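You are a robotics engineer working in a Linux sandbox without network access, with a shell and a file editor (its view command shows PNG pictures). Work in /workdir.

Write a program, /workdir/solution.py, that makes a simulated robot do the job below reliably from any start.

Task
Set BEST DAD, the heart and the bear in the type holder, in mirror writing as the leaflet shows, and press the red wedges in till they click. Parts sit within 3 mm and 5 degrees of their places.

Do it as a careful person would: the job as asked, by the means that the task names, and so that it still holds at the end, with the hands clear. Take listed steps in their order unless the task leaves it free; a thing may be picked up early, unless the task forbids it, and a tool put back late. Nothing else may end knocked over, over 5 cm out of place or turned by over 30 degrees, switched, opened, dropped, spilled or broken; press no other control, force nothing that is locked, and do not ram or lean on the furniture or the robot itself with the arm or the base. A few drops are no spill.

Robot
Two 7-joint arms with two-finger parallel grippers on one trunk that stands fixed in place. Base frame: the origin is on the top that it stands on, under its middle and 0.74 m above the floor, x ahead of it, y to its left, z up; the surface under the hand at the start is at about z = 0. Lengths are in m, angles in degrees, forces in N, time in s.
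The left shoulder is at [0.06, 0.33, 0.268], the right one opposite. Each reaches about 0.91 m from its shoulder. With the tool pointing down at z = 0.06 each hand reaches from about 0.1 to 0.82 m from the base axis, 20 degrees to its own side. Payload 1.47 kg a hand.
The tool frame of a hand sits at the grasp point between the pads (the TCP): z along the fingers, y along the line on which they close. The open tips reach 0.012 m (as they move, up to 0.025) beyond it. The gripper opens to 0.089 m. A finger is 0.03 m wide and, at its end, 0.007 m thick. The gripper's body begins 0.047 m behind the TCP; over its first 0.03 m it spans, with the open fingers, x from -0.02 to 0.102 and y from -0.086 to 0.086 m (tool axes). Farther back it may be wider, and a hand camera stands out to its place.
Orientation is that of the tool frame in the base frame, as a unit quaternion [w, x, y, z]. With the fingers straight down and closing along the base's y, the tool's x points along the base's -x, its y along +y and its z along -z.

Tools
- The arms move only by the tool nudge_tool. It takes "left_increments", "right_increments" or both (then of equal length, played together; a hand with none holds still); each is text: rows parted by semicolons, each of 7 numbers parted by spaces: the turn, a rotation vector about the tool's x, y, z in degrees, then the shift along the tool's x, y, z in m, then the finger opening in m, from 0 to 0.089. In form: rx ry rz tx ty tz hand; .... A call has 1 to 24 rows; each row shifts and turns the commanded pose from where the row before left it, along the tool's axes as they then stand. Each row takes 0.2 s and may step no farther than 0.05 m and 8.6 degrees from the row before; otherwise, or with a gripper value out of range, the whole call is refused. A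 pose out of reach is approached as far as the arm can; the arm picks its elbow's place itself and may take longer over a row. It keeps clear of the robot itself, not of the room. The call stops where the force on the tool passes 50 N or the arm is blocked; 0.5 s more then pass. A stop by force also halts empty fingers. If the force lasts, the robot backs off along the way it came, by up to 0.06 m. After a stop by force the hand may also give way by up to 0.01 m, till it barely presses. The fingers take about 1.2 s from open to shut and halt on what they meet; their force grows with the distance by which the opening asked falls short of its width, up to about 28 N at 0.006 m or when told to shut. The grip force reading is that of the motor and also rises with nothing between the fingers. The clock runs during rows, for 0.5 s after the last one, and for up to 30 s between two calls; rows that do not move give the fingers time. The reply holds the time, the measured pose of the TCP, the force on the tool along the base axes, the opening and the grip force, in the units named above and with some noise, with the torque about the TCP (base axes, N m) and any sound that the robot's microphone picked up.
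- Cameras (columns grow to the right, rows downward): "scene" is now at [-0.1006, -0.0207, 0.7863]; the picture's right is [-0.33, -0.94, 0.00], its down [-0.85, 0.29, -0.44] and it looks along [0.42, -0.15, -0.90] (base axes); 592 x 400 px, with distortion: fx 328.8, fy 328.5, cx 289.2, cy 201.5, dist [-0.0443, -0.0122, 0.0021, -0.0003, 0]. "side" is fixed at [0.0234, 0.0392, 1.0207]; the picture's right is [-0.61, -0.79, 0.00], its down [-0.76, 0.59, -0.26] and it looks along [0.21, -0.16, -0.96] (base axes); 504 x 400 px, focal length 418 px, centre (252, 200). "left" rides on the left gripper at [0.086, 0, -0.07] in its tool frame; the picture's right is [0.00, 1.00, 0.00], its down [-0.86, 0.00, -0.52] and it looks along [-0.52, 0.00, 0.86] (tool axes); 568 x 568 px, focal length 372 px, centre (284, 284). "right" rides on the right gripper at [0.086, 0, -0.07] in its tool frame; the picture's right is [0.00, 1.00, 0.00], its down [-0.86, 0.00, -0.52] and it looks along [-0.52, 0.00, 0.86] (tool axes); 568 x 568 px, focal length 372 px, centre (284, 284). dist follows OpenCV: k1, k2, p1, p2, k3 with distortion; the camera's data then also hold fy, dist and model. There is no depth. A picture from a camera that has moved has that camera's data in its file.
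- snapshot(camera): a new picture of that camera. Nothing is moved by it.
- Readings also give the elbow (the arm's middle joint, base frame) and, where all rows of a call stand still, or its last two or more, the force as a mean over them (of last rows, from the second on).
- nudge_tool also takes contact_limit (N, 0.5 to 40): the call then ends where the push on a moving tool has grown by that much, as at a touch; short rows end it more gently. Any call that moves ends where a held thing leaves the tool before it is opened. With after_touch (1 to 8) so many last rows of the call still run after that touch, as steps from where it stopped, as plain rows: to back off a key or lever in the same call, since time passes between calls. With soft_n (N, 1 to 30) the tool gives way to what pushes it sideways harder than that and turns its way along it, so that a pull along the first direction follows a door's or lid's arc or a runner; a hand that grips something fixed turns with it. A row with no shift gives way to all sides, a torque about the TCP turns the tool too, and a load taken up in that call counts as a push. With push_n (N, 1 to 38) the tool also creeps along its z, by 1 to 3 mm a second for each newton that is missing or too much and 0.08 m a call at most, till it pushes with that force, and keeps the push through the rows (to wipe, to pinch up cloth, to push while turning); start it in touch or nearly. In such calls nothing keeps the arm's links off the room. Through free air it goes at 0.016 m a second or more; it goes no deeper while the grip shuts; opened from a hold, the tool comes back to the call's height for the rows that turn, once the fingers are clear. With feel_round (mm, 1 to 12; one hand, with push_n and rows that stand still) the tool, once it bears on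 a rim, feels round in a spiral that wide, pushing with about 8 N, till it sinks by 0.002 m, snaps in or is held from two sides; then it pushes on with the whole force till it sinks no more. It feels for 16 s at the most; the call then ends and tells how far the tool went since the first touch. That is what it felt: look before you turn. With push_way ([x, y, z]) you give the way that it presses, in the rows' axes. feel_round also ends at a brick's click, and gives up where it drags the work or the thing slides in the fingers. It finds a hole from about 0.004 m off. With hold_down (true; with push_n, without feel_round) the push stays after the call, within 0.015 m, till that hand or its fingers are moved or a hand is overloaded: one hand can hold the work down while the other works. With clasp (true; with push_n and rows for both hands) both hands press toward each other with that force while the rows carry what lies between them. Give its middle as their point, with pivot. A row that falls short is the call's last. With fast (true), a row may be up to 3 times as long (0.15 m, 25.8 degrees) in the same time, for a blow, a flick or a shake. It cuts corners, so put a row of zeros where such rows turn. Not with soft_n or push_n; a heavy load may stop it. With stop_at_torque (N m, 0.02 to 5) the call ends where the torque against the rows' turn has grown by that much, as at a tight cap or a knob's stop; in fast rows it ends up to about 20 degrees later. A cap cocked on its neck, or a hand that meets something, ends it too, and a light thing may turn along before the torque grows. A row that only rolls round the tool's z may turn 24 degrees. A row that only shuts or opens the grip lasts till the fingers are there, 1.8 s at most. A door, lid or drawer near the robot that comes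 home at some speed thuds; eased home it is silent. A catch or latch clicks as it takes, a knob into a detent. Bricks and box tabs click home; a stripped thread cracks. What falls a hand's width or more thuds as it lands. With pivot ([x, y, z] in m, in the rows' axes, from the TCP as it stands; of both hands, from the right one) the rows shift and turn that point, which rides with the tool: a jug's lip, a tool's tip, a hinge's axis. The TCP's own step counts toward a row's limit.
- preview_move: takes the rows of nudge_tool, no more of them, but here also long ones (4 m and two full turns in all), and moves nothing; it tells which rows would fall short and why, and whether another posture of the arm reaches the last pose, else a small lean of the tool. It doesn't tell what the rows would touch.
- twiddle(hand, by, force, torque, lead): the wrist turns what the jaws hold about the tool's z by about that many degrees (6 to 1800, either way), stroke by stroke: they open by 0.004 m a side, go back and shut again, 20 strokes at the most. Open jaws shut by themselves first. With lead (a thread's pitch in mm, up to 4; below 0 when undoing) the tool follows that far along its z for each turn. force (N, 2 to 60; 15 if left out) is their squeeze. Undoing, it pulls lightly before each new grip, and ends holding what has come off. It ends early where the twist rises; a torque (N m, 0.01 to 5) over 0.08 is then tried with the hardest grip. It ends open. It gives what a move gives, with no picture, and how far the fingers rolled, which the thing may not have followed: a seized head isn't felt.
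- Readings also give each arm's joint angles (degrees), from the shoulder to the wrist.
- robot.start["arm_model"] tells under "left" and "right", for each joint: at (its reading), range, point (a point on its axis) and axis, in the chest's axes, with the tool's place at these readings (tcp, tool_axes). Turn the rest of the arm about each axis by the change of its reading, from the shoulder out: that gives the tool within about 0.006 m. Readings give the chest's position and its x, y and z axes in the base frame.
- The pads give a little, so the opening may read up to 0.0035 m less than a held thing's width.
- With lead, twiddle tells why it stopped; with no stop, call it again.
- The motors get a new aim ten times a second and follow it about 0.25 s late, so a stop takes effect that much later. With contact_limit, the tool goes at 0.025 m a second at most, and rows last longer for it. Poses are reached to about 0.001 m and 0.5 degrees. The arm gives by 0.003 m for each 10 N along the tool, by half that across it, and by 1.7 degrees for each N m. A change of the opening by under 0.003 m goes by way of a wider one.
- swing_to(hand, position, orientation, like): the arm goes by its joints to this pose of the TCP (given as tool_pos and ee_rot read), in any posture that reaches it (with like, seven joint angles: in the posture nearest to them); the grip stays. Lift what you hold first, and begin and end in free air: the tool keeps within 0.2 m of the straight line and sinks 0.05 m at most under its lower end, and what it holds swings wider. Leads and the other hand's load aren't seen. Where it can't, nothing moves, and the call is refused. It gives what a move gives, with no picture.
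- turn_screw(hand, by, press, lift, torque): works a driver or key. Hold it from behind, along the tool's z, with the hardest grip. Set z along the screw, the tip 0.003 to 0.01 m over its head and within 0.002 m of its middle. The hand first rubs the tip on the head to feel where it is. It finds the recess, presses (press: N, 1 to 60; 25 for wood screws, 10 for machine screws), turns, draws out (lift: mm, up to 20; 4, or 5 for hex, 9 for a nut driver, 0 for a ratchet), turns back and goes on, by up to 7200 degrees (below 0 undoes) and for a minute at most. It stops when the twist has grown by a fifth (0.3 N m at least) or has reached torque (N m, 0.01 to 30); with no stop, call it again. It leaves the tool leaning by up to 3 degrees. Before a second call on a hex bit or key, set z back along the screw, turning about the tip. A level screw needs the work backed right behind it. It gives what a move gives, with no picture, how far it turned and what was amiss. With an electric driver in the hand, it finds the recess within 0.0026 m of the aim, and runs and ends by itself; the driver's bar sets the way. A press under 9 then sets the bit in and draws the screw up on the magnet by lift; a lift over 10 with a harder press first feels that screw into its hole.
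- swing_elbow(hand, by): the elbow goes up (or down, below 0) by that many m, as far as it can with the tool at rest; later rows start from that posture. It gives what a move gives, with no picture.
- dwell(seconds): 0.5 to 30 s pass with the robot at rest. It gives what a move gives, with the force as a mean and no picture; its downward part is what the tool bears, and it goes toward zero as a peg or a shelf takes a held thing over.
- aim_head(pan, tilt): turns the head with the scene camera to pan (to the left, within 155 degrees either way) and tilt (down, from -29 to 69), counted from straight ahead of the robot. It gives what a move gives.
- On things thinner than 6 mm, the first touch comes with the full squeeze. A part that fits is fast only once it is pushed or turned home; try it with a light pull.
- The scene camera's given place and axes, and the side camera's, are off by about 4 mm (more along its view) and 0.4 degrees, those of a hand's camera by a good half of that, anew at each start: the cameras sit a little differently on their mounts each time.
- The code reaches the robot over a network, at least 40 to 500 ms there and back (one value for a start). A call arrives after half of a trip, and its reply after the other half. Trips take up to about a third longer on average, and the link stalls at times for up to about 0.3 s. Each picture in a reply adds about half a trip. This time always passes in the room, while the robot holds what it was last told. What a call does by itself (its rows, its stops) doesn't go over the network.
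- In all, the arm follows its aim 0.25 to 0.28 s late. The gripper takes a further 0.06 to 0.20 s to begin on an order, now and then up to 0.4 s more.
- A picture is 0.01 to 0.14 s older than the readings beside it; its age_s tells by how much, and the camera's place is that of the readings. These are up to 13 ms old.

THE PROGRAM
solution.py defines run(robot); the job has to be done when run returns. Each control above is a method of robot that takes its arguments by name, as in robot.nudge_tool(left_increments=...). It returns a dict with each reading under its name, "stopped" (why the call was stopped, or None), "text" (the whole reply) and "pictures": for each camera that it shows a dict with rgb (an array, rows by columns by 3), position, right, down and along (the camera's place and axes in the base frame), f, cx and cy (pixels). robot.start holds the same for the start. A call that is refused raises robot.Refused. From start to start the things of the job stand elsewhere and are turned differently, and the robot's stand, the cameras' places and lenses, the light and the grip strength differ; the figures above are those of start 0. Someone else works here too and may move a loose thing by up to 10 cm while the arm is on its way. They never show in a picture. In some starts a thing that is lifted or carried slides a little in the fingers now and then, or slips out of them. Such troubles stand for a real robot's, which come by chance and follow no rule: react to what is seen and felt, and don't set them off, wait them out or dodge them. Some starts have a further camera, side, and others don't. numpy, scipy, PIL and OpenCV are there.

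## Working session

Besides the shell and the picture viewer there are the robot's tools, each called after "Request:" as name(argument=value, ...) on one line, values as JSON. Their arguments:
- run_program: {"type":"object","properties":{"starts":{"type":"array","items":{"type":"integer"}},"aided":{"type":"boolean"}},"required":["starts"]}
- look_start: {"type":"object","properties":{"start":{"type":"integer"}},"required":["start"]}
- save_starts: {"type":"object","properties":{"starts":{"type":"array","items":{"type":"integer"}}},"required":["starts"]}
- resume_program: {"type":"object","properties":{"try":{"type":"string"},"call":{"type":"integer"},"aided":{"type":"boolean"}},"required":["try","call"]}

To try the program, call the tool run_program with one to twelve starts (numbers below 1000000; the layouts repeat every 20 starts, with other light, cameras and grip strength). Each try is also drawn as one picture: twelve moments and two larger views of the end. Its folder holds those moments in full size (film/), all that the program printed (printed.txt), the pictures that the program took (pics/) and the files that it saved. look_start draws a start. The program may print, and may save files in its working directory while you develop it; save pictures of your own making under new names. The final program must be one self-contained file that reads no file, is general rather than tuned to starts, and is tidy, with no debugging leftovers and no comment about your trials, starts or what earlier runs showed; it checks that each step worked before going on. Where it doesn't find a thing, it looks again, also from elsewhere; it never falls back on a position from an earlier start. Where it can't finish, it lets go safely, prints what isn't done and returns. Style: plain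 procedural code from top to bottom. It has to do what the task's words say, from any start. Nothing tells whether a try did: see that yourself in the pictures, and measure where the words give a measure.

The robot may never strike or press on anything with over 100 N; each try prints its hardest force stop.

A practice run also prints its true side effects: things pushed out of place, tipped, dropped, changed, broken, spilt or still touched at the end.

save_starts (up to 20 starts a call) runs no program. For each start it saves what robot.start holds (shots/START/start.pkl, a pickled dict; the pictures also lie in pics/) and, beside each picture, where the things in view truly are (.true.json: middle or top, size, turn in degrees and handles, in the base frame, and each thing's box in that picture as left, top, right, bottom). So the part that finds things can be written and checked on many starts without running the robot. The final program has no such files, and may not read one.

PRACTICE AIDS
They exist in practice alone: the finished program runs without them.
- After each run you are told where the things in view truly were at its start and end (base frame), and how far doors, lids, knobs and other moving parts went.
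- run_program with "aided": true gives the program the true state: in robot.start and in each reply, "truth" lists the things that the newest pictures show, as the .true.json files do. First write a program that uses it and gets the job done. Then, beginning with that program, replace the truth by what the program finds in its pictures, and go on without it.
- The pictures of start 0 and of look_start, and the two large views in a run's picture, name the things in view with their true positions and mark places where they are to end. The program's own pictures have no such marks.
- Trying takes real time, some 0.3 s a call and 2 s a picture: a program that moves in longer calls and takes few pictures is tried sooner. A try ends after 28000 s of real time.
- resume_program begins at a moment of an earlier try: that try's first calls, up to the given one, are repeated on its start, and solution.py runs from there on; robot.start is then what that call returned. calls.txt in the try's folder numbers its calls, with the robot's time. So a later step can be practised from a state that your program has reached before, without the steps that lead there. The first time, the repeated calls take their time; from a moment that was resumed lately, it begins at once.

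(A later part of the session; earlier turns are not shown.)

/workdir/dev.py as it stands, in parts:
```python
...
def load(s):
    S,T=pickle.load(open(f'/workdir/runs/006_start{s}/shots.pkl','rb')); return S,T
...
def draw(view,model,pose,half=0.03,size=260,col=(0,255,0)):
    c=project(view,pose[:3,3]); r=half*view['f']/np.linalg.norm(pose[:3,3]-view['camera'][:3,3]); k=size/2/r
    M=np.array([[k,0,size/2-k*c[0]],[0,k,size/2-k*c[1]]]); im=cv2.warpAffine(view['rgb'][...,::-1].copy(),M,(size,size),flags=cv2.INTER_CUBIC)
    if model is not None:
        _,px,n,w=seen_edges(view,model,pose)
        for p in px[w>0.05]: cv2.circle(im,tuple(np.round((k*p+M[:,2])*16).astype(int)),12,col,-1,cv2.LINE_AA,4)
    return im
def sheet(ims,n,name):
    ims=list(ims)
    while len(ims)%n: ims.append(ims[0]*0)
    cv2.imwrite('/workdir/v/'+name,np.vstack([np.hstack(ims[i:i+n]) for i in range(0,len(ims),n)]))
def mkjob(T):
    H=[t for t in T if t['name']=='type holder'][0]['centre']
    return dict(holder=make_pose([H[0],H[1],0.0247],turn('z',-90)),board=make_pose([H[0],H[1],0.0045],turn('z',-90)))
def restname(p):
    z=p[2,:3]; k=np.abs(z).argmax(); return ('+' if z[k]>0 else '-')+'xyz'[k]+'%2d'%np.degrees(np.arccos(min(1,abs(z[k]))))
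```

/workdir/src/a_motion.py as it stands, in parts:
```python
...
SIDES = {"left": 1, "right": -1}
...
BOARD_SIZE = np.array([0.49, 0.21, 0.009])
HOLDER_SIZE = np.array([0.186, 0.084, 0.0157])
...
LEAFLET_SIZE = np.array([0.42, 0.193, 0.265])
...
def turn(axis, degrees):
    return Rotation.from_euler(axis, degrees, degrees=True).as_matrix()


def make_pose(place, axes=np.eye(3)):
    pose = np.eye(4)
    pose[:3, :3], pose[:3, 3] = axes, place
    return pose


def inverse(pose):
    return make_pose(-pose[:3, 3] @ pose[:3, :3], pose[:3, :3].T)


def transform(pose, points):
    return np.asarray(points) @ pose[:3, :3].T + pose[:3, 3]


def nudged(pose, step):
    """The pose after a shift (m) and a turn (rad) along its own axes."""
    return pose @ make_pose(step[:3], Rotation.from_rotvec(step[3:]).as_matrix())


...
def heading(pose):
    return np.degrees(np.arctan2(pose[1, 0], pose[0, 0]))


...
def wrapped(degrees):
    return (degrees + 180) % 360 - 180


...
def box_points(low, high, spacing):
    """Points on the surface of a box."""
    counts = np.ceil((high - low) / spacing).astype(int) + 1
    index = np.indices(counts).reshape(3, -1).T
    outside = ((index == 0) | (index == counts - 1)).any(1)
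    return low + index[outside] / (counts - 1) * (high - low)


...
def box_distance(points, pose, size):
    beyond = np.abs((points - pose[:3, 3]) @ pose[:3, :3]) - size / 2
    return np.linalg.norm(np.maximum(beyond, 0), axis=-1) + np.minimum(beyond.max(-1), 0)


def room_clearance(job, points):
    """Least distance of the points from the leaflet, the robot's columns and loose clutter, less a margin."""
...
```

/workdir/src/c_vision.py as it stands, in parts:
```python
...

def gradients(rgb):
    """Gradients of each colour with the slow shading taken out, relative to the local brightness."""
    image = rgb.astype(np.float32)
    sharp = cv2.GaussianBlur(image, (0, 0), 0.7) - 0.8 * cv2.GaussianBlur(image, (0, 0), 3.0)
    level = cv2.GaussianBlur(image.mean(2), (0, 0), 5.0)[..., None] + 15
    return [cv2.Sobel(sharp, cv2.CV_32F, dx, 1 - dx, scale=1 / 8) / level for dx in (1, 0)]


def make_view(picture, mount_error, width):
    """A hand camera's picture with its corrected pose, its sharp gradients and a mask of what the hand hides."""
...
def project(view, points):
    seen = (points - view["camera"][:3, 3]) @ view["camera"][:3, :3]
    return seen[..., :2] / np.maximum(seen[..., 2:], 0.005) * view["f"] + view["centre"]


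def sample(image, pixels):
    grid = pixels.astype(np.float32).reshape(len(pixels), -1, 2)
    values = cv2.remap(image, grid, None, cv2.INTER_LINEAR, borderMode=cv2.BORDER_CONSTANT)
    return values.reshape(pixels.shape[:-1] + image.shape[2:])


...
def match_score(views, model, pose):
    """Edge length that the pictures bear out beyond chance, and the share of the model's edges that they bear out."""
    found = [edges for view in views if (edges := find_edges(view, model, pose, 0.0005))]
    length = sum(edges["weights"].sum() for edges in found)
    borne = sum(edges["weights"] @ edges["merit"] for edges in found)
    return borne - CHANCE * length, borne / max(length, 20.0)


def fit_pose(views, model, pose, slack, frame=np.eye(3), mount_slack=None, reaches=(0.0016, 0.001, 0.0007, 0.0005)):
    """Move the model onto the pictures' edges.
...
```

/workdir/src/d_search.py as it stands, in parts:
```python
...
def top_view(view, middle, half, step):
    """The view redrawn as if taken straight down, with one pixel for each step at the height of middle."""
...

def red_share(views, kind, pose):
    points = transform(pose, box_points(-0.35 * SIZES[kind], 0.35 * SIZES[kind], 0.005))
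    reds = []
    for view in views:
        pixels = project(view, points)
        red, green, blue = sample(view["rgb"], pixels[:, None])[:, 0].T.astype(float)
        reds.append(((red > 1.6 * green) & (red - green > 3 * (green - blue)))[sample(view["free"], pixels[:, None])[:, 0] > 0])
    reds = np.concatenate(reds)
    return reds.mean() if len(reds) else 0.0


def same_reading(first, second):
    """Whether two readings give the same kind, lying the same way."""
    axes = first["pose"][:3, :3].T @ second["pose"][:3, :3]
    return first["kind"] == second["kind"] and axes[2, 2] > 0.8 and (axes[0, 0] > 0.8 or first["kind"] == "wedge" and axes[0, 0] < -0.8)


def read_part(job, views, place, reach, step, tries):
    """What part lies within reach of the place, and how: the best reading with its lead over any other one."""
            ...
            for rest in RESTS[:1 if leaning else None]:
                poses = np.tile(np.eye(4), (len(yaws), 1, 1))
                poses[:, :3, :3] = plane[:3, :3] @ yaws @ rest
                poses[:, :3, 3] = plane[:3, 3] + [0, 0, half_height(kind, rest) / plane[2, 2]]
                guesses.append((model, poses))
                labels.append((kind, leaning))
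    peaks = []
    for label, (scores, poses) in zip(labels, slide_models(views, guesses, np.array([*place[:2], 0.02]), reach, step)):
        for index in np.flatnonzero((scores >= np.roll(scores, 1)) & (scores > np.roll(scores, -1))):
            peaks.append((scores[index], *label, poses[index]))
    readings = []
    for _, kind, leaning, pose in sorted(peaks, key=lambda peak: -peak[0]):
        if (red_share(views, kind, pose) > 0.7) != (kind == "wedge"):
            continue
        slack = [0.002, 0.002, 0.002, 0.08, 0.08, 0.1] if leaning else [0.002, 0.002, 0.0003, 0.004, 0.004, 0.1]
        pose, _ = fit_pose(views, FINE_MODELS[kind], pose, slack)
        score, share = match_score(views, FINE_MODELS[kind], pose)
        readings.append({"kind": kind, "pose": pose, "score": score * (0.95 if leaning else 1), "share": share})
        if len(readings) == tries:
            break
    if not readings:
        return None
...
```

View /workdir/v/a.png

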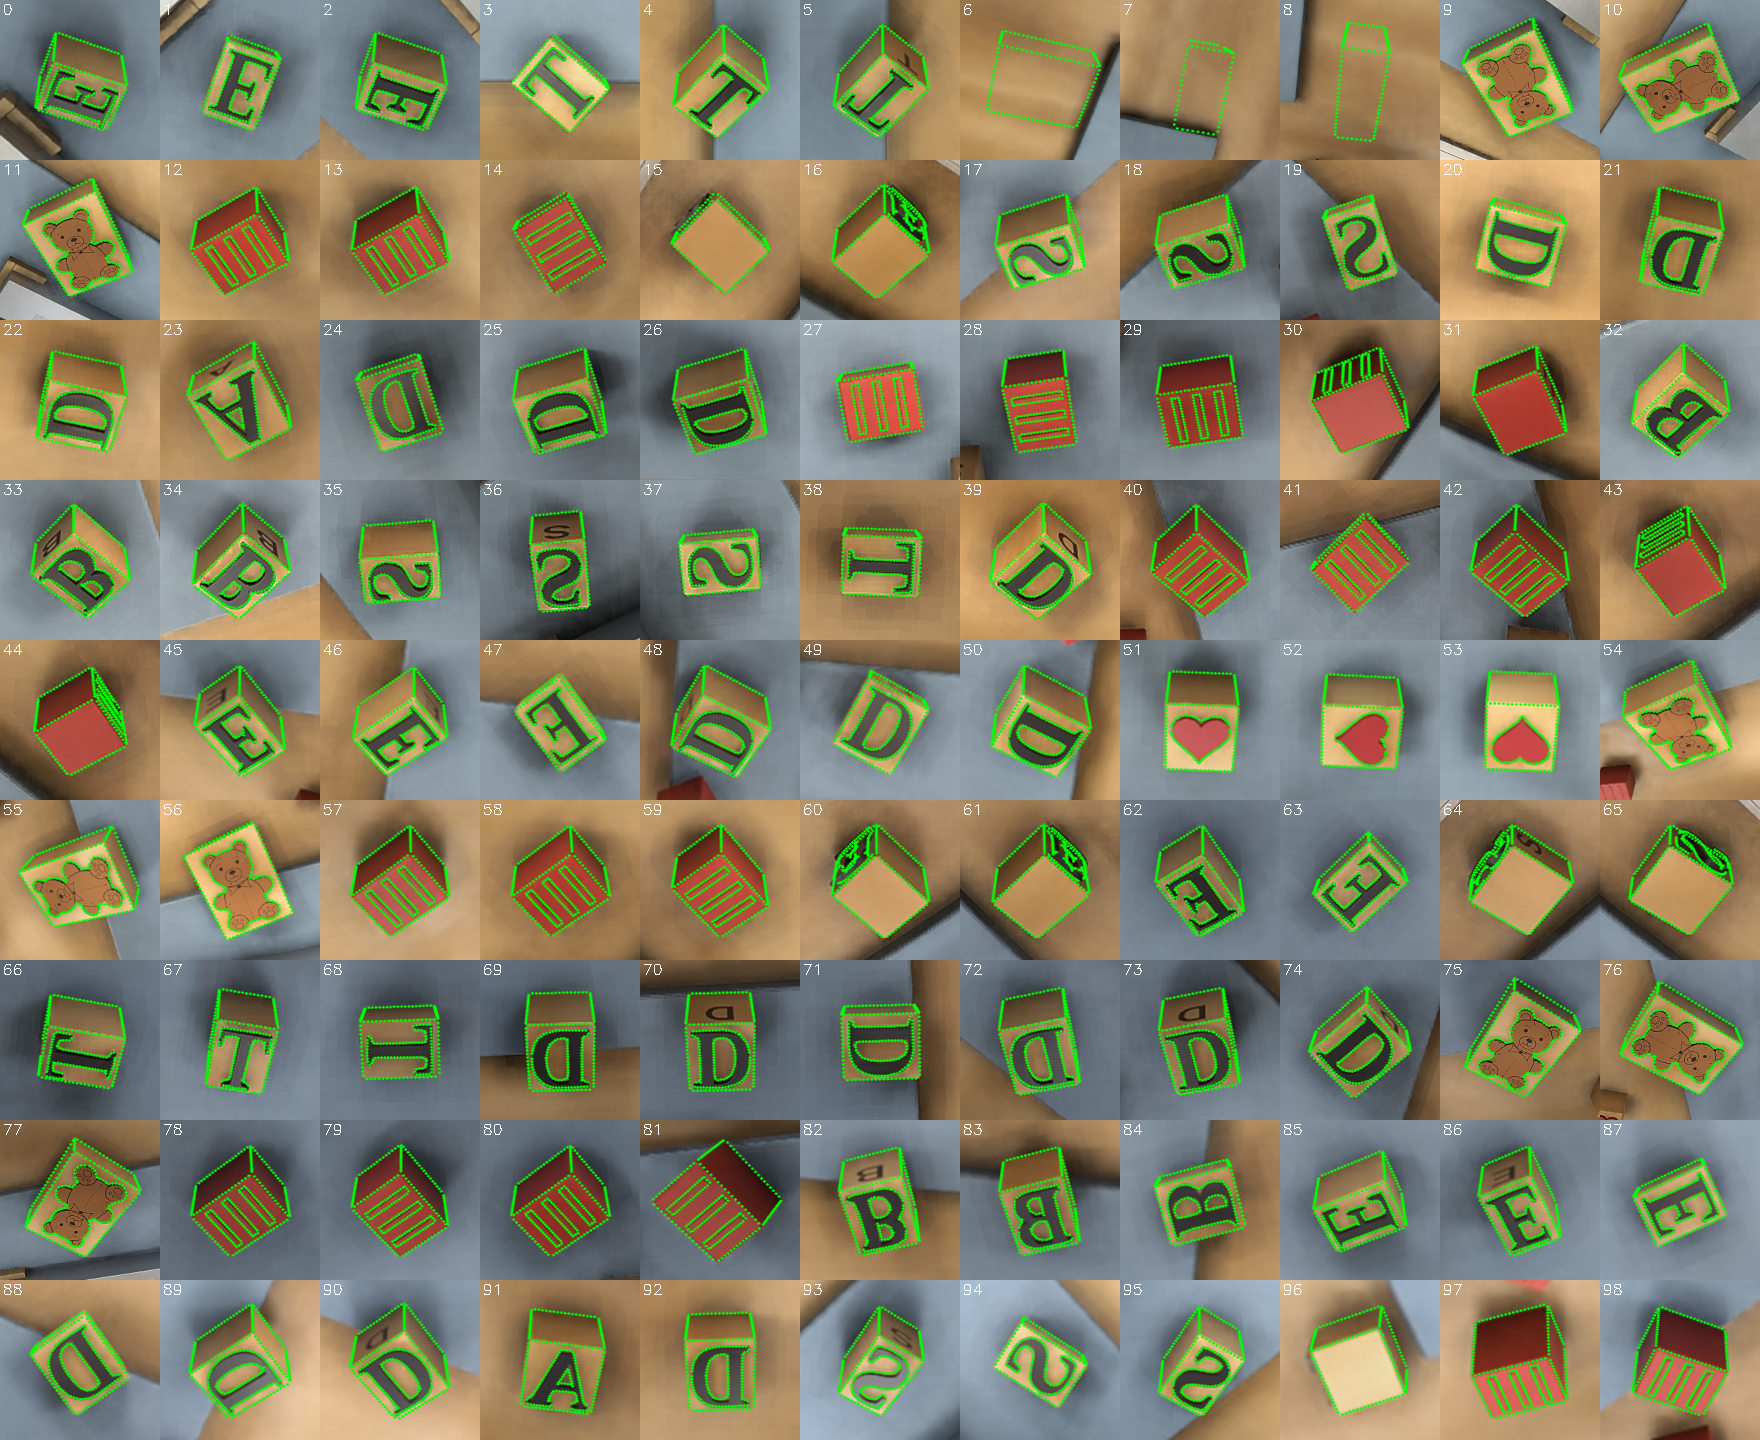

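```bash
cd /workdir; python - <<'EOF'
s=open('/workdir/src/d_search.py').read()
s=s.replace('''    """Whether two readings give the same kind, lying the same way."""
    axes = first["pose"][:3, :3].T @ second["pose"][:3, :3]
    return first["kind"] == second["kind"] and axes[2, 2] > 0.8 and (axes[0, 0] > 0.8 or first["kind"] == "wedge" and axes[0, 0] < -0.8)
''','''    """Whether two readings agree: on where the face points and, if it points up, on what it shows and which way."""
    axes = first["pose"][:3, :3].T @ second["pose"][:3, :3]
    along = abs(axes[0, 0]) if first["kind"] == "wedge" else axes[0, 0]
    return axes[2, 2] > 0.8 and (not face_up(first) or first["kind"] == second["kind"] and along > 0.8)
''').replace('''def same_reading(''','''def face_up(part):
    return part["pose"][2, 2] > 0.8


def same_reading(''')
s+='''

def find_patch(picture, ground, size, margin):
    """The level pose of the rectangle, about square to the robot, whose values stand out most from its margin."""
    step, centre = ground[0, 1, 0] - ground[0, 0, 0], (picture.shape[1] // 2, picture.shape[0] // 2)
    inner, outer = (tuple(2 * np.round(extent[::-1] / step / 2).astype(int) + 1) for extent in (size, size + 2 * margin))
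    best = (-np.inf, None)
    for yaw in np.arange(-20, 20.1, 0.5):
        matrix = cv2.getRotationMatrix2D(centre, -yaw, 1)
        turned = cv2.warpAffine(picture, matrix, picture.shape[::-1], borderMode=cv2.BORDER_REPLICATE)
        contrast = cv2.blur(turned, inner) - cv2.blur(turned, outer)
        _, merit, _, pixel = cv2.minMaxLoc(contrast)
        if merit > best[0]:
            column, row = cv2.invertAffineTransform(matrix) @ [*pixel, 1]
            best = (merit, make_pose(ground[0, 0] + [column * step, -row * step, 0], turn("z", yaw - 90)))
    return best[1]


def find_furnishings(job, views):
    """Find the blue board, the holder on it and the foot of the white leaflet behind it."""
    tops = [top_view(view, np.array([0.3, 0, 0.005]), [0.34, 0.6], 0.002) for view in views]
    seen = sum(top["free"].astype(np.float32) for top in tops)
    colour = sum(top["rgb"] / (top["rgb"].sum(2, keepdims=True) + 9.0) * top["free"][..., None] for top in tops)
    coolness = (colour[..., 2] - colour[..., 0]) / np.maximum(seen, 1)
    table, ground = np.median(coolness[seen > 0]), tops[0]["ground"]
    coolness = np.float32(np.where(seen > 0, coolness, table) - table)
    board = find_patch(coolness, ground, BOARD_SIZE[:2], 0.02)
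    job["board"], _ = fit_pose(views, BOARD_MODEL, board, HOLDER_SLACK, reaches=LONG_REACHES)
    holder = make_pose([*job["board"][:2, 3], BOARD_SIZE[2] + HOLDER_SIZE[2]], job["board"][:3, :3])
    job["holder"], _ = fit_pose(views, HOLDER_MODEL, holder, HOLDER_SLACK, reaches=LONG_REACHES)
    behind = transform(inverse(job["board"]), ground)[..., 1] > BOARD_SIZE[1] / 2 + 0.008
    paper = np.float32(behind & (coolness > -0.45 * table))
    edge = np.maximum(paper - np.roll(paper, 10, 1), 0) * (np.cumsum(paper, 1) < 16)
    job["leaflet"] = nudged(find_patch(edge, ground, np.array([LEAFLET_SIZE[0], 0.02]), 0.02), [0, -0.01, -0.005, 0, 0, 0])
    job["dbg"] = (coolness, paper, edge)
    return match_score(views, HOLDER_MODEL, job["holder"])[1] > 0.4


def corner_places(job, views):
    """Places on the free table where the pictures show corners, as any block makes them; the clearest come first."""
    corners = []
    for view in views:
        eye = view["camera"][:3, 3]
        top = top_view(view, np.array([0.3, eye[1], 0.02]), [0.34, 0.42], 0.001)
        xx, xy, yy = (cv2.GaussianBlur((top[a] * top[b]).sum(2), (0, 0), 6) for a, b in (("gx", "gx"), ("gx", "gy"), ("gy", "gy")))
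        least = np.sqrt(np.maximum((xx + yy) / 2 - np.hypot((xx - yy) / 2, xy), 0))
        peaks = (least == cv2.dilate(least, np.ones((21, 21)))) & (least > 0.008)
        corners += zip(least[peaks], top["ground"][peaks])
    places = []
    for strength, place in sorted(corners, key=lambda corner: -corner[0]):
        in_reach = abs(transform(inverse(job["board"]), place)[0]) < 0.48 and place[0] < 0.6
        if in_reach and room_clearance(job, place[None]) > 0 and all(np.linalg.norm(place - other[:3]) > 0.012 for other in places):
            places.append(np.append(place, strength))
    return places
'''
open('/workdir/src/d_search.py','w').write(s)
s=open('/workdir/src/c_vision.py').read()
s=s.replace('''

def gradients(''','''
HOLDER_SLACK = [0.005, 0.005, 0.001, 0.003, 0.003, 0.03]
MOUNT_SLACK = [0.003, 0.003, 0.005, 0.005, 0.005, 0.005]
LONG_REACHES = (0.008, 0.006, 0.004, 0.003, 0.002, 0.001, 0.0007, 0.0005, 0.0005)


def gradients(''',1)
open('/workdir/src/c_vision.py','w').write(s)
EOF
cat > /tmp/t2.py <<'EOF'
exec(open('/workdir/dev.py').read())
cal=pickle.load(open('/workdir/cal.pkl','rb'))
ims=[]
for s in map(int,sys.argv[1:]):
    S,T=load(s); P=[t for t in T if t['name'][:4] not in('type','sett')]
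    job=dict(hands={k:dict(shoulder=np.array([.06,.33*g])) for k,g in SIDES.items()},leaflet=None)
    V=[make_view(p,np.zeros(6),w) for tag,side,p,w in S if tag=='survey']; t0=time.time()
    ok=find_furnishings(job,V)
    lf=[t for t in T if t['name']=='type leaflet'][0]; L=make_pose([*lf['centre'][:2],0],turn('z',lf['yaw']))@make_pose([0,-0.0965,0]); J=mkjob(T)
    e=lambda a,b:(np.round((inverse(b)@a)[:3,3]*1000,1),round(wrapped(heading(a)-heading(b)),1))
    print(s,ok,round(match_score(V, HOLDER_MODEL, job["holder"])[1],2),'board',*e(job['board'],J['board']),'holder',*e(job['holder'],J['holder']),'leaflet',*e(job['leaflet'],L),'%.1fs'%(time.time()-t0))
    V=[make_view(p,cal[s,side],w) for tag,side,p,w in S if tag=='survey']; t0=time.time()
    C=np.array(corner_places(job,V)); D=np.array([np.linalg.norm(C[:,:2]-t['centre'][:2],axis=1) for t in P])
    print('  n',len(C),'dist',np.round(D.min(1)*1000),'strength',np.round(C[D.argmin(1),3]*1000),'%.1fs'%(time.time()-t0))
    c,p,ed=job['dbg']; im=np.uint8(np.clip(np.dstack([c*400+50,p*100+50+0*c,ed*200+50]),0,255)).copy()
    for q in C: cv2.circle(im,(int((q[0]+.04)/.002),int((.6-q[1])/.002)),3,(255,255,255),1)
    for t in P: cv2.circle(im,(int((t['centre'][0]+.04)/.002),int((.6-t['centre'][1])/.002)),7,(0,255,255),1)
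    ims.append(im)
sheet(ims,len(ims),'a.png')
EOF
python /tmp/t2.py 5 16 15 8 17
```

```text
5 True 0.79 board [ 0.3 -0.6 -5.4] 0.1 holder [ 0.7 -0.8 -4.3] 0.0 leaflet [-1.2 -2.3  0. ] -0.5 0.6s
  n 107 dist [10.  8.  2.  2.  6.  4.  3. 31.  8.  9. 13.  9.] strength [ 89. 132. 163. 153. 164. 134. 151.   9.  76.  91.  98.  73.] 0.8s
16 True 0.74 board [ 1.3  1.3 -3.1] -0.0 holder [ 1.6  1.8 -0. ] -0.1 leaflet [2.6 2.1 0. ] 0.0 0.7s
  n 121 dist [ 7.  6.  8.  9.  3. 11.  8.  8.  2.  9. 10. 12.] strength [138. 148.  79.  60. 141.  65. 118. 101.  77.  73.  88.  76.] 1.0s
15 True 0.77 board [ 0.1  1.4 -2.1] 0.1 holder [ 1.3  1.4 -0.3] -0.1 leaflet [-1.2  1.2  0. ] -0.5 0.5s
  n 99 dist [ 5.  3.  7.  7.  5.  6.  7.  5. 21. 12.  7. 13.] strength [195. 168. 143.  76. 150. 154. 173.  88.  98.  59.  83.  96.] 0.9s
8 True 0.75 board [ 0.6  0.3 -2.3] 0.5 holder [-1.7 -1.6 -4.9] 0.0 leaflet [0.8 0.7 0. ] 1.0 0.5s
  n 104 dist [ 8.  5. 10. 10.  5.  7.  5.  2. 24.  9.  9. 10.] strength [ 87. 174.  93.  78. 181. 173. 135. 104. 123.  68.  77.  76.] 0.7s
17 False 0.12 board [660.4  87.5   0.3] -5.5 holder [660.8  88.4  -0.3] -5.6 leaflet [-33.4 101.    0. ] -4.0 0.5s
  n 92 dist [ 98. 273. 294. 515. 190. 452.  50. 388. 186. 223. 231. 272.] strength [32. 18. 60. 60. 60. 18. 18. 18. 18. 18. 60. 60.] 0.7s
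```

View /workdir/v/a.png

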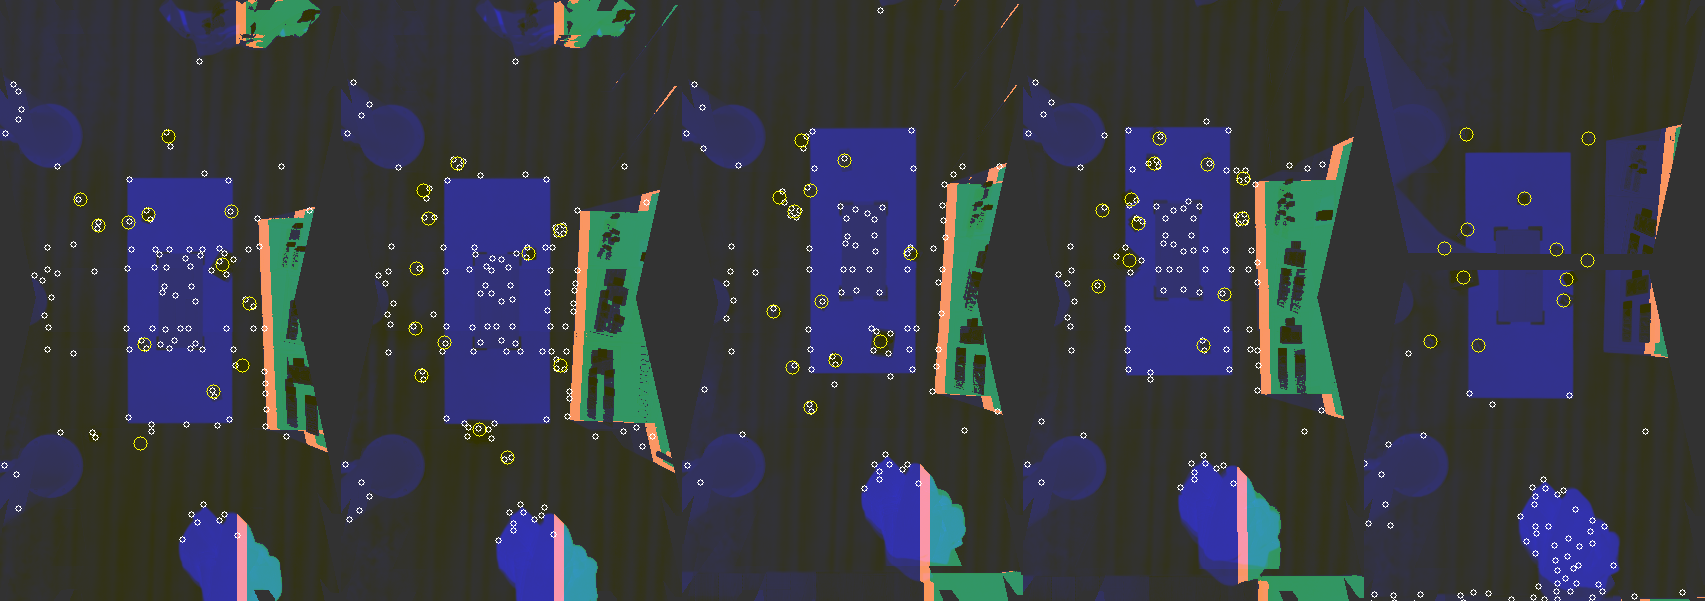

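```bash
cd /workdir; python - <<'EOF'
s=open('/workdir/src/d_search.py').read()
a=s.index('def find_patch'); 
s=s[:a]+'''def find_patch(mask, ground, size, margin):
    """The level pose of the rectangle, about square to the robot, that the mask fills best and overlaps least."""
    step, centre = ground[0, 1, 0] - ground[0, 0, 0], (mask.shape[1] // 2, mask.shape[0] // 2)
    inner, outer = (tuple(2 * np.round(extent[::-1] / step / 2).astype(int) + 1) for extent in (size, size + 2 * margin))
    best = (-np.inf, None)
    for yaw in np.arange(-20, 20.1, 0.5):
        matrix = cv2.getRotationMatrix2D(centre, -yaw, 1)
        turned = cv2.warpAffine(np.float32(mask), matrix, mask.shape[::-1])
        inside, around = (cv2.boxFilter(turned, -1, box, normalize=False, borderType=cv2.BORDER_CONSTANT)
                          for box in (inner, outer))
        _, merit, _, pixel = cv2.minMaxLoc(2 * inside - around)
        if merit > best[0]:
            column, row = cv2.invertAffineTransform(matrix) @ [*pixel, 1]
            best = (merit, make_pose(ground[0, 0] + [column * step, -row * step, 0], turn("z", yaw - 90)))
    return best[1]


def warmth(rgb):
    """Above 0.15 or so for wood and red, about 0 for paper and metal, below 0 for blue."""
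    return (rgb[..., 0].astype(np.float32) - rgb[..., 2]) / (rgb.sum(-1, dtype=np.float32) + 9)


def find_furnishings(job, views):
    """Find the blue board, the holder on it and the foot of the white leaflet behind it."""
    tops = [top_view(view, np.array([0.3, 0, 0.005]), [0.34, 0.6], 0.002) for view in views]
    ground, seen = tops[0]["ground"], sum(top["free"] for top in tops)
    colour = sum(warmth(top["rgb"]) * top["free"] for top in tops) / np.maximum(seen, 1)
    board = find_patch((seen > 0) & (colour < 0.02), ground, BOARD_SIZE[:2], 0.02)
    job["board"], _ = fit_pose(views, BOARD_MODEL, board, HOLDER_SLACK, reaches=LONG_REACHES)
    holder = make_pose([*job["board"][:2, 3], BOARD_SIZE[2] + HOLDER_SIZE[2]], job["board"][:3, :3])
    job["holder"], _ = fit_pose(views, HOLDER_MODEL, holder, HOLDER_SLACK, reaches=LONG_REACHES)
    behind = transform(inverse(job["board"]), ground)[..., 1] > BOARD_SIZE[1] / 2 + 0.008
    paper = behind & (seen > 0) & (colour < 0.55 * np.median(colour[seen > 0]))
    foot = find_patch(paper & (np.cumsum(paper, 1) <= 10), ground, np.array([LEAFLET_SIZE[0], 0.02]), 0.02)
    job["leaflet"] = nudged(foot, [0, -0.01, -0.005, 0, 0, 0])
    job["dbg"] = (colour, paper)
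    return match_score(views, HOLDER_MODEL, job["holder"])[1] > 0.4


def corner_places(job, views):
    """Places on the free table where the pictures show corners, as any block makes them; the clearest come first."""
    corners = []
    for view in views:
        top = top_view(view, np.array([0.3, view["camera"][1, 3], 0.02]), [0.34, 0.42], 0.001)
        products = (top["gx"] * top["gx"], top["gx"] * top["gy"], top["gy"] * top["gy"])
        xx, xy, yy = (cv2.GaussianBlur(product.sum(2), (0, 0), 9) for product in products)
        least = np.sqrt(np.maximum((xx + yy) / 2 - np.hypot((xx - yy) / 2, xy), 0))
        warm = cv2.blur(np.float32(warmth(top["rgb"]) > 0.12), (21, 21)) > 0.25
        peaks = (least == cv2.dilate(least, np.ones((15, 15)))) & (least > 0.02) & warm
        corners += zip(least[peaks], top["ground"][peaks])
    places = []
    for strength, place in sorted(corners, key=lambda corner: -corner[0]):
        in_reach = abs(transform(inverse(job["board"]), place)[0]) < 0.48 and place[0] < 0.6
        if in_reach and room_clearance(job, place[None]) > 0.005 and all(np.linalg.norm(place - other[:3]) > 0.012 for other in places):
            places.append(np.append(place, strength))
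    return places


def shows(view, place, radius):
    """Whether the view shows all round this place."""
    ring = place + radius * np.array([[0, 0, 0], [1, 0, 0], [-1, 0, 0], [0, 1, 0], [0, -1, 0]])
    return sample(view["free"], project(view, ring)[None]).all()
'''
open('/workdir/src/d_search.py','w').write(s)
s=open('/workdir/src/c_vision.py').read()
s=s.replace('borderMode=cv2.BORDER_CONSTANT','borderMode=cv2.BORDER_REPLICATE')
open('/workdir/src/c_vision.py','w').write(s)
s=open('/tmp/t2.py').read()
a=s.index("    c,p,ed=")
s=s[:a]+'''    found=[]; t0=time.time()
    for q in C:
        if any(box_distance(q[:3],f['pose'],SIZES[f['kind']])<0.006 for f in found): continue
        vv=sorted([v for v in V if shows(v,q[:3],0.02)],key=lambda v:np.linalg.norm(v['camera'][:3,3]-q[:3]))[:2]
        if not vv: print('   noview',q); continue
        r=read_part(job,vv,q[:3],0.014,0.002,6)
        if r is None: continue
        d=[np.linalg.norm(r['pose'][:3,3]-t['centre']) for t in P]; i=np.argmin(d)
        tr=d[i]<0.012
        if not tr and r['share']>0.33 or tr and (r['kind']!=KN[i] or r['share']<0.5 or d[i]>0.003): print('   ',KN[i] if tr else '--',P[i]['tilt'] if tr else np.round(r['pose'][:3,3],3),'%.0f'%(d[i]*1000),r['kind'],restname(r['pose']),'nv',len(vv),'str %.0f sc %.0f sh %.2f lead %.1f'%(q[3]*1000,r['score'],r['share'],r['lead']))
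        if r['share']>0.42: found.append(r)
    print('  found',len(found),'missing',[KN[i] for i,t in enumerate(P) if min(np.linalg.norm(f['pose'][:3,3]-t['centre']) for f in found)>0.012],'%.1fs'%(time.time()-t0))
'''
open('/tmp/t2.py','w').write(s)
EOF
python /tmp/t2.py 5 16 15 8 17
```

```text
5 True 0.79 board [ 0.3 -0.6 -5.4] 0.1 holder [ 0.7 -0.8 -4.3] 0.0 leaflet [-1.2 -2.3  0. ] -0.5 0.8s
  n 29 dist [ 8.  2.  1.  3.  5.  4.  3. 61. 21.  6. 13.  9.] strength [ 78. 104. 137. 120. 135. 105. 123.  32.  77.  69.  80.  60.] 1.0s
    -- [0.4  0.06 0.02] 14 A -z 0 nv 1 str 99 sc 18 sh 0.40 lead 1.8
    -- [ 0.15 -0.27  0.01] 98 heart +z 0 nv 1 str 94 sc 84 sh 0.73 lead 45.9
    -- [ 0.3  -0.07  0.04] 56 A +x 0 nv 1 str 86 sc 24 sh 0.60 lead 24.4
    bear 0 11 D +z 0 nv 1 str 77 sc 6 sh 0.28 lead 6.0
   noview [-0.04 -0.33  0.02  0.04]
    -- [0.41 0.09 0.02] 18 E +x 0 nv 1 str 26 sc 17 sh 0.38 lead 17.0
  found 12 missing ['heart', 'bear'] 8.1s
16 True 0.74 board [ 1.3  1.3 -3.1] -0.0 holder [ 1.6  1.8 -0. ] -0.1 leaflet [2.6 2.1 0. ] 0.0 0.5s
  n 33 dist [ 4.  5.  6. 12.  3. 10.  4.  6. 16.  8.  8. 11.] strength [122. 118.  78.  63. 118.  56. 102.  85.  75.  57.  54.  61.] 0.9s
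    S 90 1 B +x 0 nv 2 str 88 sc 99 sh 0.61 lead 6.3
    wedge 0 2 wedge +z 0 nv 2 str 75 sc 86 sh 0.45 lead 34.5
    -- [ 0.29 -0.07  0.02] 120 B -x 0 nv 1 str 70 sc 13 sh 0.43 lead 0.0
    T 90 2 B +y 0 nv 2 str 63 sc 71 sh 0.46 lead 26.8
    wedge 0 1 wedge +z 0 nv 2 str 61 sc 100 sh 0.48 lead 69.9
   noview [ 0.59 -0.3   0.02  0.03]
  found 13 missing [] 8.5s
15 True 0.77 board [ 0.1  1.4 -2.1] 0.1 holder [ 1.3  1.4 -0.3] -0.1 leaflet [-1.2  1.2  0. ] -0.5 0.6s
  n 29 dist [ 6.  2.  3. 10.  1.  5.  1.  3. 17. 10.  8. 11.] strength [154. 140. 115.  77. 125. 122. 146.  80.  88.  46.  74.  82.] 0.9s
    wedge 90 1 wedge +z 0 nv 2 str 82 sc 31 sh 0.32 lead 7.3
    T 90 2 E +x 0 nv 2 str 77 sc 123 sh 0.69 lead 122.9
    wedge 90 3 wedge +z 0 nv 2 str 66 sc 28 sh 0.31 lead 15.1
    wedge 0 2 wedge +z 0 nv 2 str 64 sc 102 sh 0.49 lead 46.1
    -- [ 0.37 -0.32  0.01] 186 E +y 0 nv 2 str 51 sc 22 sh 0.38 lead 9.0
   noview [-0.04  0.33  0.02  0.03]
  found 11 missing ['wedge'] 9.4s
8 True 0.75 board [ 0.6  0.2 -2.1] 0.5 holder [-1.7 -1.6 -4.9] 0.0 leaflet [0.8 0.7 0. ] 1.0 0.6s
  n 26 dist [ 6.  6. 10.  7.  6.  7.  4.  3. 21. 10.  5.  6.] strength [ 72. 139.  88.  61. 149. 137. 112.  94.  66.  80.  66.  65.] 1.0s
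    -- [0.18 0.08 0.02] 13 A +z 0 nv 1 str 100 sc 25 sh 0.37 lead 3.5
    S 90 1 E +x 0 nv 2 str 88 sc 123 sh 0.68 lead 122.9
    -- [0.16 0.1  0.01] 22 heart +z 0 nv 1 str 84 sc 29 sh 0.41 lead 13.9
    bear 0 10 bear -z 0 nv 1 str 66 sc 42 sh 0.60 lead 17.7
    B 90 4 D -x 0 nv 2 str 25 sc 63 sh 0.47 lead 63.3
  found 13 missing [] 9.1s
17 True 0.62 board [ 0.1 -1.4 -1.8] 0.4 holder [-0.4 -0.1 -1.8] 1.8 leaflet [-1.1 -0.6  0. ] 0.5 0.6s
  n 22 dist [ 3.  2.  3.  8.  4.  2.  5.  5. 15. 56. 10. 25.] strength [ 82. 151. 124. 129.  85. 115.  83. 102.  69. 151.  59.  23.] 1.0s
   noview [0.34 0.1  0.02 0.12]
   noview [0.04 0.23 0.02 0.02]
   noview [0.39 0.1  0.02 0.02]
  found 9 missing ['S', 'wedge', 'wedge'] 6.1s
```

```bash
cd /workdir; python - <<'EOF'
s=open('/workdir/src/d_search.py').read()
a=s.index('def red_share'); b=s.index('def face_up')
s=s[:a]+'''def warmth(rgb):
    """Above 0.15 or so for wood and red, about 0 for paper and metal, below 0 for blue."""
    return (rgb[..., 0].astype(np.float32) - rgb[..., 2]) / (rgb.sum(-1, dtype=np.float32) + 9)


def colour_fits(views, kind, pose):
    """A wedge is red all over; the other parts are mostly wood."""
    points = transform(pose, box_points(-0.38 * SIZES[kind], 0.38 * SIZES[kind], 0.005))
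    pixels = [project(view, points)[None] for view in views]
    colours = np.vstack([sample(view["rgb"], at)[sample(view["free"], at) > 0] for view, at in zip(views, pixels)])
    red, green, blue = colours.T.astype(float)
    all_red = ((red > 1.6 * green) & (red - green > 3 * (green - blue))).sum() > 0.7 * len(colours)
    return all_red == (kind == "wedge") and (warmth(colours) > 0.1).sum() > 0.4 * len(colours)


'''+s[b:]
a=s.rindex('def warmth'); b=s.index('def find_furn')
s=s[:a]+s[b:]
s=s.replace('''        if (red_share(views, kind, pose) > 0.7) != (kind == "wedge"):
''','''        if not colour_fits(views, kind, pose):
''')
s=s.replace('''        for index in np.flatnonzero((scores >= np.roll(scores, 1)) & (scores > np.roll(scores, -1))):
            peaks.append((scores[index], *label, poses[index]))
''','''        tops = np.flatnonzero((scores >= np.roll(scores, 1)) & (scores > np.roll(scores, -1)))
        tops = tops[tops < len(yaws) // 2] if label[0] == "wedge" and poses[0, 2, 2] ** 2 > 0.999 else tops
        peaks += [(scores[index], *label, poses[index]) for index in tops]
''')
s+='''

def without(view, parts):
    """The view with these parts masked out."""
    free = view["free"].copy()
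    for part in parts:
        half = SIZES[part["kind"]] / 2 + 0.001
        pixels = project(view, transform(part["pose"], box_points(-half, half, 1.0)))
        cv2.fillConvexPoly(free, cv2.convexHull(np.round(pixels).astype(np.int32)), 0)
    return {**view, "free": free}
'''
open('/workdir/src/d_search.py','w').write(s)
s=open('/tmp/t2.py').read()
s=s.replace("r=read_part(job,vv,q[:3],0.014,0.002,6)","r=read_part(job,[without(v,found) for v in vv],q[:3],0.022,0.002,8)").replace("if tag=='survey']; t0=time.time()\n    C=","if tag=='survey']; V2=V+[make_view(p,cal[s,side],w) for tag,side,p,w in S if tag=='holder']; t0=time.time()\n    C=").replace("for v in V if shows","for v in V2 if shows").replace("r['share']>0.42","r['share']>0.35").replace("r['share']>0.33","r['share']>0.3")
open('/tmp/t2.py','w').write(s)
EOF
python /tmp/t2.py 5 16 15 8 17 | grep -v '^  n '
```

```text
5 True 0.79 board [ 0.3 -0.6 -5.4] 0.1 holder [ 0.7 -0.8 -4.3] 0.0 leaflet [-1.2 -2.3  0. ] -0.5 0.6s
    bear 0 11 A -z 0 nv 2 str 99 sc 14 sh 0.30 lead 0.9
    -- [ 0.15 -0.27  0.01] 98 heart +z 0 nv 1 str 94 sc 84 sh 0.73 lead 45.9
    wedge 0 3 wedge +z 0 nv 2 str 77 sc 229 sh 0.73 lead 124.6
   noview [-0.04 -0.33  0.02  0.04]
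  found 12 missing ['heart'] 11.2s
16 True 0.74 board [ 1.3  1.3 -3.1] -0.0 holder [ 1.6  1.8 -0. ] -0.1 leaflet [2.6 2.1 0. ] 0.0 0.6s
    B 0 2 B +z 0 nv 2 str 122 sc 98 sh 0.48 lead 0.7
    S 90 1 B +x 0 nv 2 str 88 sc 99 sh 0.61 lead 5.5
    T 90 2 B +y 0 nv 2 str 63 sc 71 sh 0.46 lead 4.4
    wedge 0 1 wedge +z 0 nv 2 str 61 sc 100 sh 0.48 lead 69.9
    -- [ 0.39 -0.21  0.02] 83 bear -z 0 nv 2 str 53 sc 19 sh 0.34 lead 19.3
   noview [ 0.59 -0.3   0.02  0.03]
  found 12 missing [] 11.6s
15 True 0.77 board [ 0.1  1.4 -2.1] 0.1 holder [ 1.3  1.4 -0.3] -0.1 leaflet [-1.2  1.2  0. ] -0.5 0.6s
    D 0 2 D +z 0 nv 2 str 125 sc 70 sh 0.41 lead 6.3
    wedge 90 9 wedge +z14 nv 2 str 82 sc 33 sh 0.33 lead 2.1
    -- [0.5  0.24 0.01] 171 S +y 0 nv 1 str 77 sc 8 sh 0.33 lead 5.2
    T 90 2 B -x 0 nv 2 str 77 sc 101 sh 0.51 lead 4.1
    wedge 90 1 wedge +z 0 nv 2 str 73 sc 33 sh 0.32 lead 8.9
    wedge 90 2 wedge -y 0 nv 2 str 66 sc 39 sh 0.41 lead 7.8
    wedge 0 2 wedge +z 0 nv 2 str 64 sc 101 sh 0.49 lead 14.3
    -- [ 0.45 -0.12  0.02] 96 bear -z 0 nv 2 str 47 sc 12 sh 0.31 lead 7.2
   noview [-0.04  0.33  0.02  0.03]
  found 12 missing [] 11.5s
8 True 0.75 board [ 0.6  0.2 -2.1] 0.5 holder [-1.7 -1.6 -4.9] 0.0 leaflet [0.8 0.7 0. ] 1.0 0.5s
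    S 90 1 E -x 0 nv 2 str 88 sc 112 sh 0.50 lead 111.9
    wedge 0 2 wedge +x 0 nv 2 str 65 sc 67 sh 0.44 lead 9.2
    B 90 12 bear -z 0 nv 2 str 25 sc 13 sh 0.31 lead 3.5
  found 12 missing [] 12.1s
17 True 0.62 board [ 0.1 -1.4 -1.8] 0.4 holder [-0.4 -0.1 -1.8] 1.8 leaflet [-1.1 -0.6  0. ] 0.5 0.7s
    bear 17 2 bear +z11 nv 2 str 69 sc 49 sh 0.44 lead 49.5
    wedge 0 2 wedge +z 0 nv 2 str 59 sc 78 sh 0.43 lead 24.4
   noview [0.04 0.23 0.02 0.02]
    wedge 90 2 wedge +y 0 nv 2 str 23 sc 36 sh 0.35 lead 12.2
  found 10 missing ['wedge', 'wedge'] 11.4s
```

```bash
cd /workdir; cat > /tmp/t3.py <<'EOF'
exec(open('/workdir/dev.py').read())
cal=pickle.load(open('/workdir/cal.pkl','rb'))
ims=[]
for s in (15,16):
    S,T=load(s); P=[t for t in T if t['name'][:4] not in('type','sett')]; job=mkjob(T)
    V=[make_view(p,cal[s,side],w) for tag,side,p,w in S if tag=='survey']
    for t in P[9:]:
        c=np.array(t['centre']); print(t)
        vv=sorted([v for v in V if shows(v,c,0.02)],key=lambda v:np.linalg.norm(v['camera'][:3,3]-c))[:2]
        r=read_part(job,vv,c,0.01,0.002,30)
        print([(x['kind'],restname(x['pose']),round(x['score']),round(x['share'],2)) for x in r['all']][:12])
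        for v in (vv*2)[:2]: ims+=[draw(v,None,r['pose'],0.03,200),draw(v,FINE_MODELS[r['kind']],r['pose'],0.03,200)]
sheet(ims,8,'a.png')
EOF
python /tmp/t3.py
```

```text
{'name': 'locking wedge', 'centre': [0.155, 0.206, 0.01], 'size': [0.018, 0.022, 0.02], 'yaw': -172.0, 'tilt': 0, 'foot_top_z': [0.0, 0.021]}
[('wedge', '+z 0', 101, np.float64(0.49)), ('wedge', '+y 0', 56, np.float64(0.44)), ('wedge', '-y 0', 56, np.float64(0.44)), ('wedge', '-y 0', 86, np.float64(0.58)), ('wedge', '+y 0', 86, np.float64(0.58)), ('wedge', '+z 0', 18, np.float64(0.29)), ('wedge', '-x 0', 77, np.float64(0.54)), ('wedge', '+x 0', 77, np.float64(0.54)), ('wedge', '+z 0', -9, np.float64(0.23)), ('wedge', '+x 0', 10, np.float64(0.29)), ('wedge', '-x 0', 12, np.float64(0.3)), ('wedge', '+x 0', 77, np.float64(0.6))]
{'name': 'locking wedge', 'centre': [0.266, -0.121, 0.019], 'size': [0.018, 0.022, 0.02], 'yaw': -128.0, 'tilt': 0, 'foot_top_z': [0.009, 0.03]}
[('wedge', '+z 0', 128, np.float64(0.56)), ('wedge', '+z 0', 53, np.float64(0.38)), ('wedge', '+y 0', 72, np.float64(0.59)), ('wedge', '-y 0', 72, np.float64(0.6)), ('wedge', '-z 0', 116, np.float64(0.83)), ('wedge', '+x 0', 63, np.float64(0.56)), ('wedge', '-x 0', 63, np.float64(0.56)), ('wedge', '+x 0', 63, np.float64(0.56)), ('wedge', '-x 0', 63, np.float64(0.56)), ('wedge', '+y 0', 69, np.float64(0.61)), ('wedge', '-y 0', 69, np.float64(0.61)), ('wedge', '-x 0', 27, np.float64(0.38))]
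{'name': 'locking wedge', 'centre': [0.198, 0.318, 0.009], 'size': [0.018, 0.022, 0.02], 'yaw': -41.0, 'tilt': 90, 'foot_top_z': [0.0, 0.018]}
[('wedge', '+z 0', 26, np.float64(0.31)), ('wedge', '+z 0', 38, np.float64(0.34)), ('wedge', '+z14', 14, np.float64(0.28)), ('wedge', '+z 7', 20, np.float64(0.3)), ('wedge', '+z15', 9, np.float64(0.27)), ('wedge', '+z14', 14, np.float64(0.28)), ('wedge', '+z15', 30, np.float64(0.32)), ('wedge', '+x 0', 107, np.float64(0.68)), ('wedge', '-x 0', 107, np.float64(0.68)), ('wedge', '+z27', -4, np.float64(0.24)), ('wedge', '+x 0', 107, np.float64(0.71)), ('wedge', '-x 0', 107, np.float64(0.71))]
{'name': 'locking wedge', 'centre': [0.335, 0.094, 0.019], 'size': [0.018, 0.022, 0.02], 'yaw': 180.0, 'tilt': 0, 'foot_top_z': [0.009, 0.03]}
[('wedge', '+z 0', 35, np.float64(0.44)), ('wedge', '+z 0', 2, np.float64(0.26)), ('wedge', '+z 0', 1, np.float64(0.25)), ('wedge', '-z 0', 40, np.float64(0.74)), ('wedge', '+x 0', 32, np.float64(0.62)), ('wedge', '+x 0', 32, np.float64(0.62)), ('wedge', '-x 0', 32, np.float64(0.62)), ('wedge', '-x 0', 32, np.float64(0.62)), ('wedge', '+y 0', 29, np.float64(0.63)), ('wedge', '+y 0', 29, np.float64(0.63)), ('wedge', '-y 0', 29, np.float64(0.63)), ('wedge', '-y 0', 29, np.float64(0.63))]
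{'name': 'locking wedge', 'centre': [0.398, -0.13, 0.01], 'size': [0.018, 0.022, 0.02], 'yaw': -96.0, 'tilt': 0, 'foot_top_z': [0.0, 0.021]}
[('wedge', '+z14', 29, np.float64(0.32)), ('wedge', '+z 0', -2, np.float64(0.25)), ('wedge', '+z13', 4, np.float64(0.26)), ('wedge', '+z18', 32, np.float64(0.32)), ('wedge', '+z19', 33, np.float64(0.32)), ('wedge', '+z 0', 85, np.float64(0.44)), ('wedge', '+z16', 38, np.float64(0.34)), ('wedge', '+y 0', 91, np.float64(0.58)), ('wedge', '-y 0', 91, np.float64(0.58)), ('wedge', '+z25', -4, np.float64(0.24)), ('wedge', '+z25', -5, np.float64(0.24)), ('wedge', '+z13', 55, np.float64(0.38))]
{'name': 'locking wedge', 'centre': [0.125, 0.219, 0.01], 'size': [0.018, 0.022, 0.02], 'yaw': -36.0, 'tilt': 0, 'foot_top_z': [0.0, 0.021]}
[('wedge', '-y 0', 22, np.float64(0.3)), ('wedge', '+y 0', 21, np.float64(0.3)), ('wedge', '+z 0', 98, np.float64(0.48)), ('wedge', '+z 1', 97, np.float64(0.48)), ('wedge', '+z 1', 96, np.float64(0.48)), ('wedge', '+z18', 15, np.float64(0.28)), ('wedge', '+z18', 16, np.float64(0.29)), ('wedge', '+z 0', -12, np.float64(0.22)), ('wedge', '+z 9', -5, np.float64(0.24)), ('wedge', '+z14', 24, np.float64(0.31)), ('wedge', '+x 0', 65, np.float64(0.46)), ('wedge', '+z 0', 30, np.float64(0.32))]
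```

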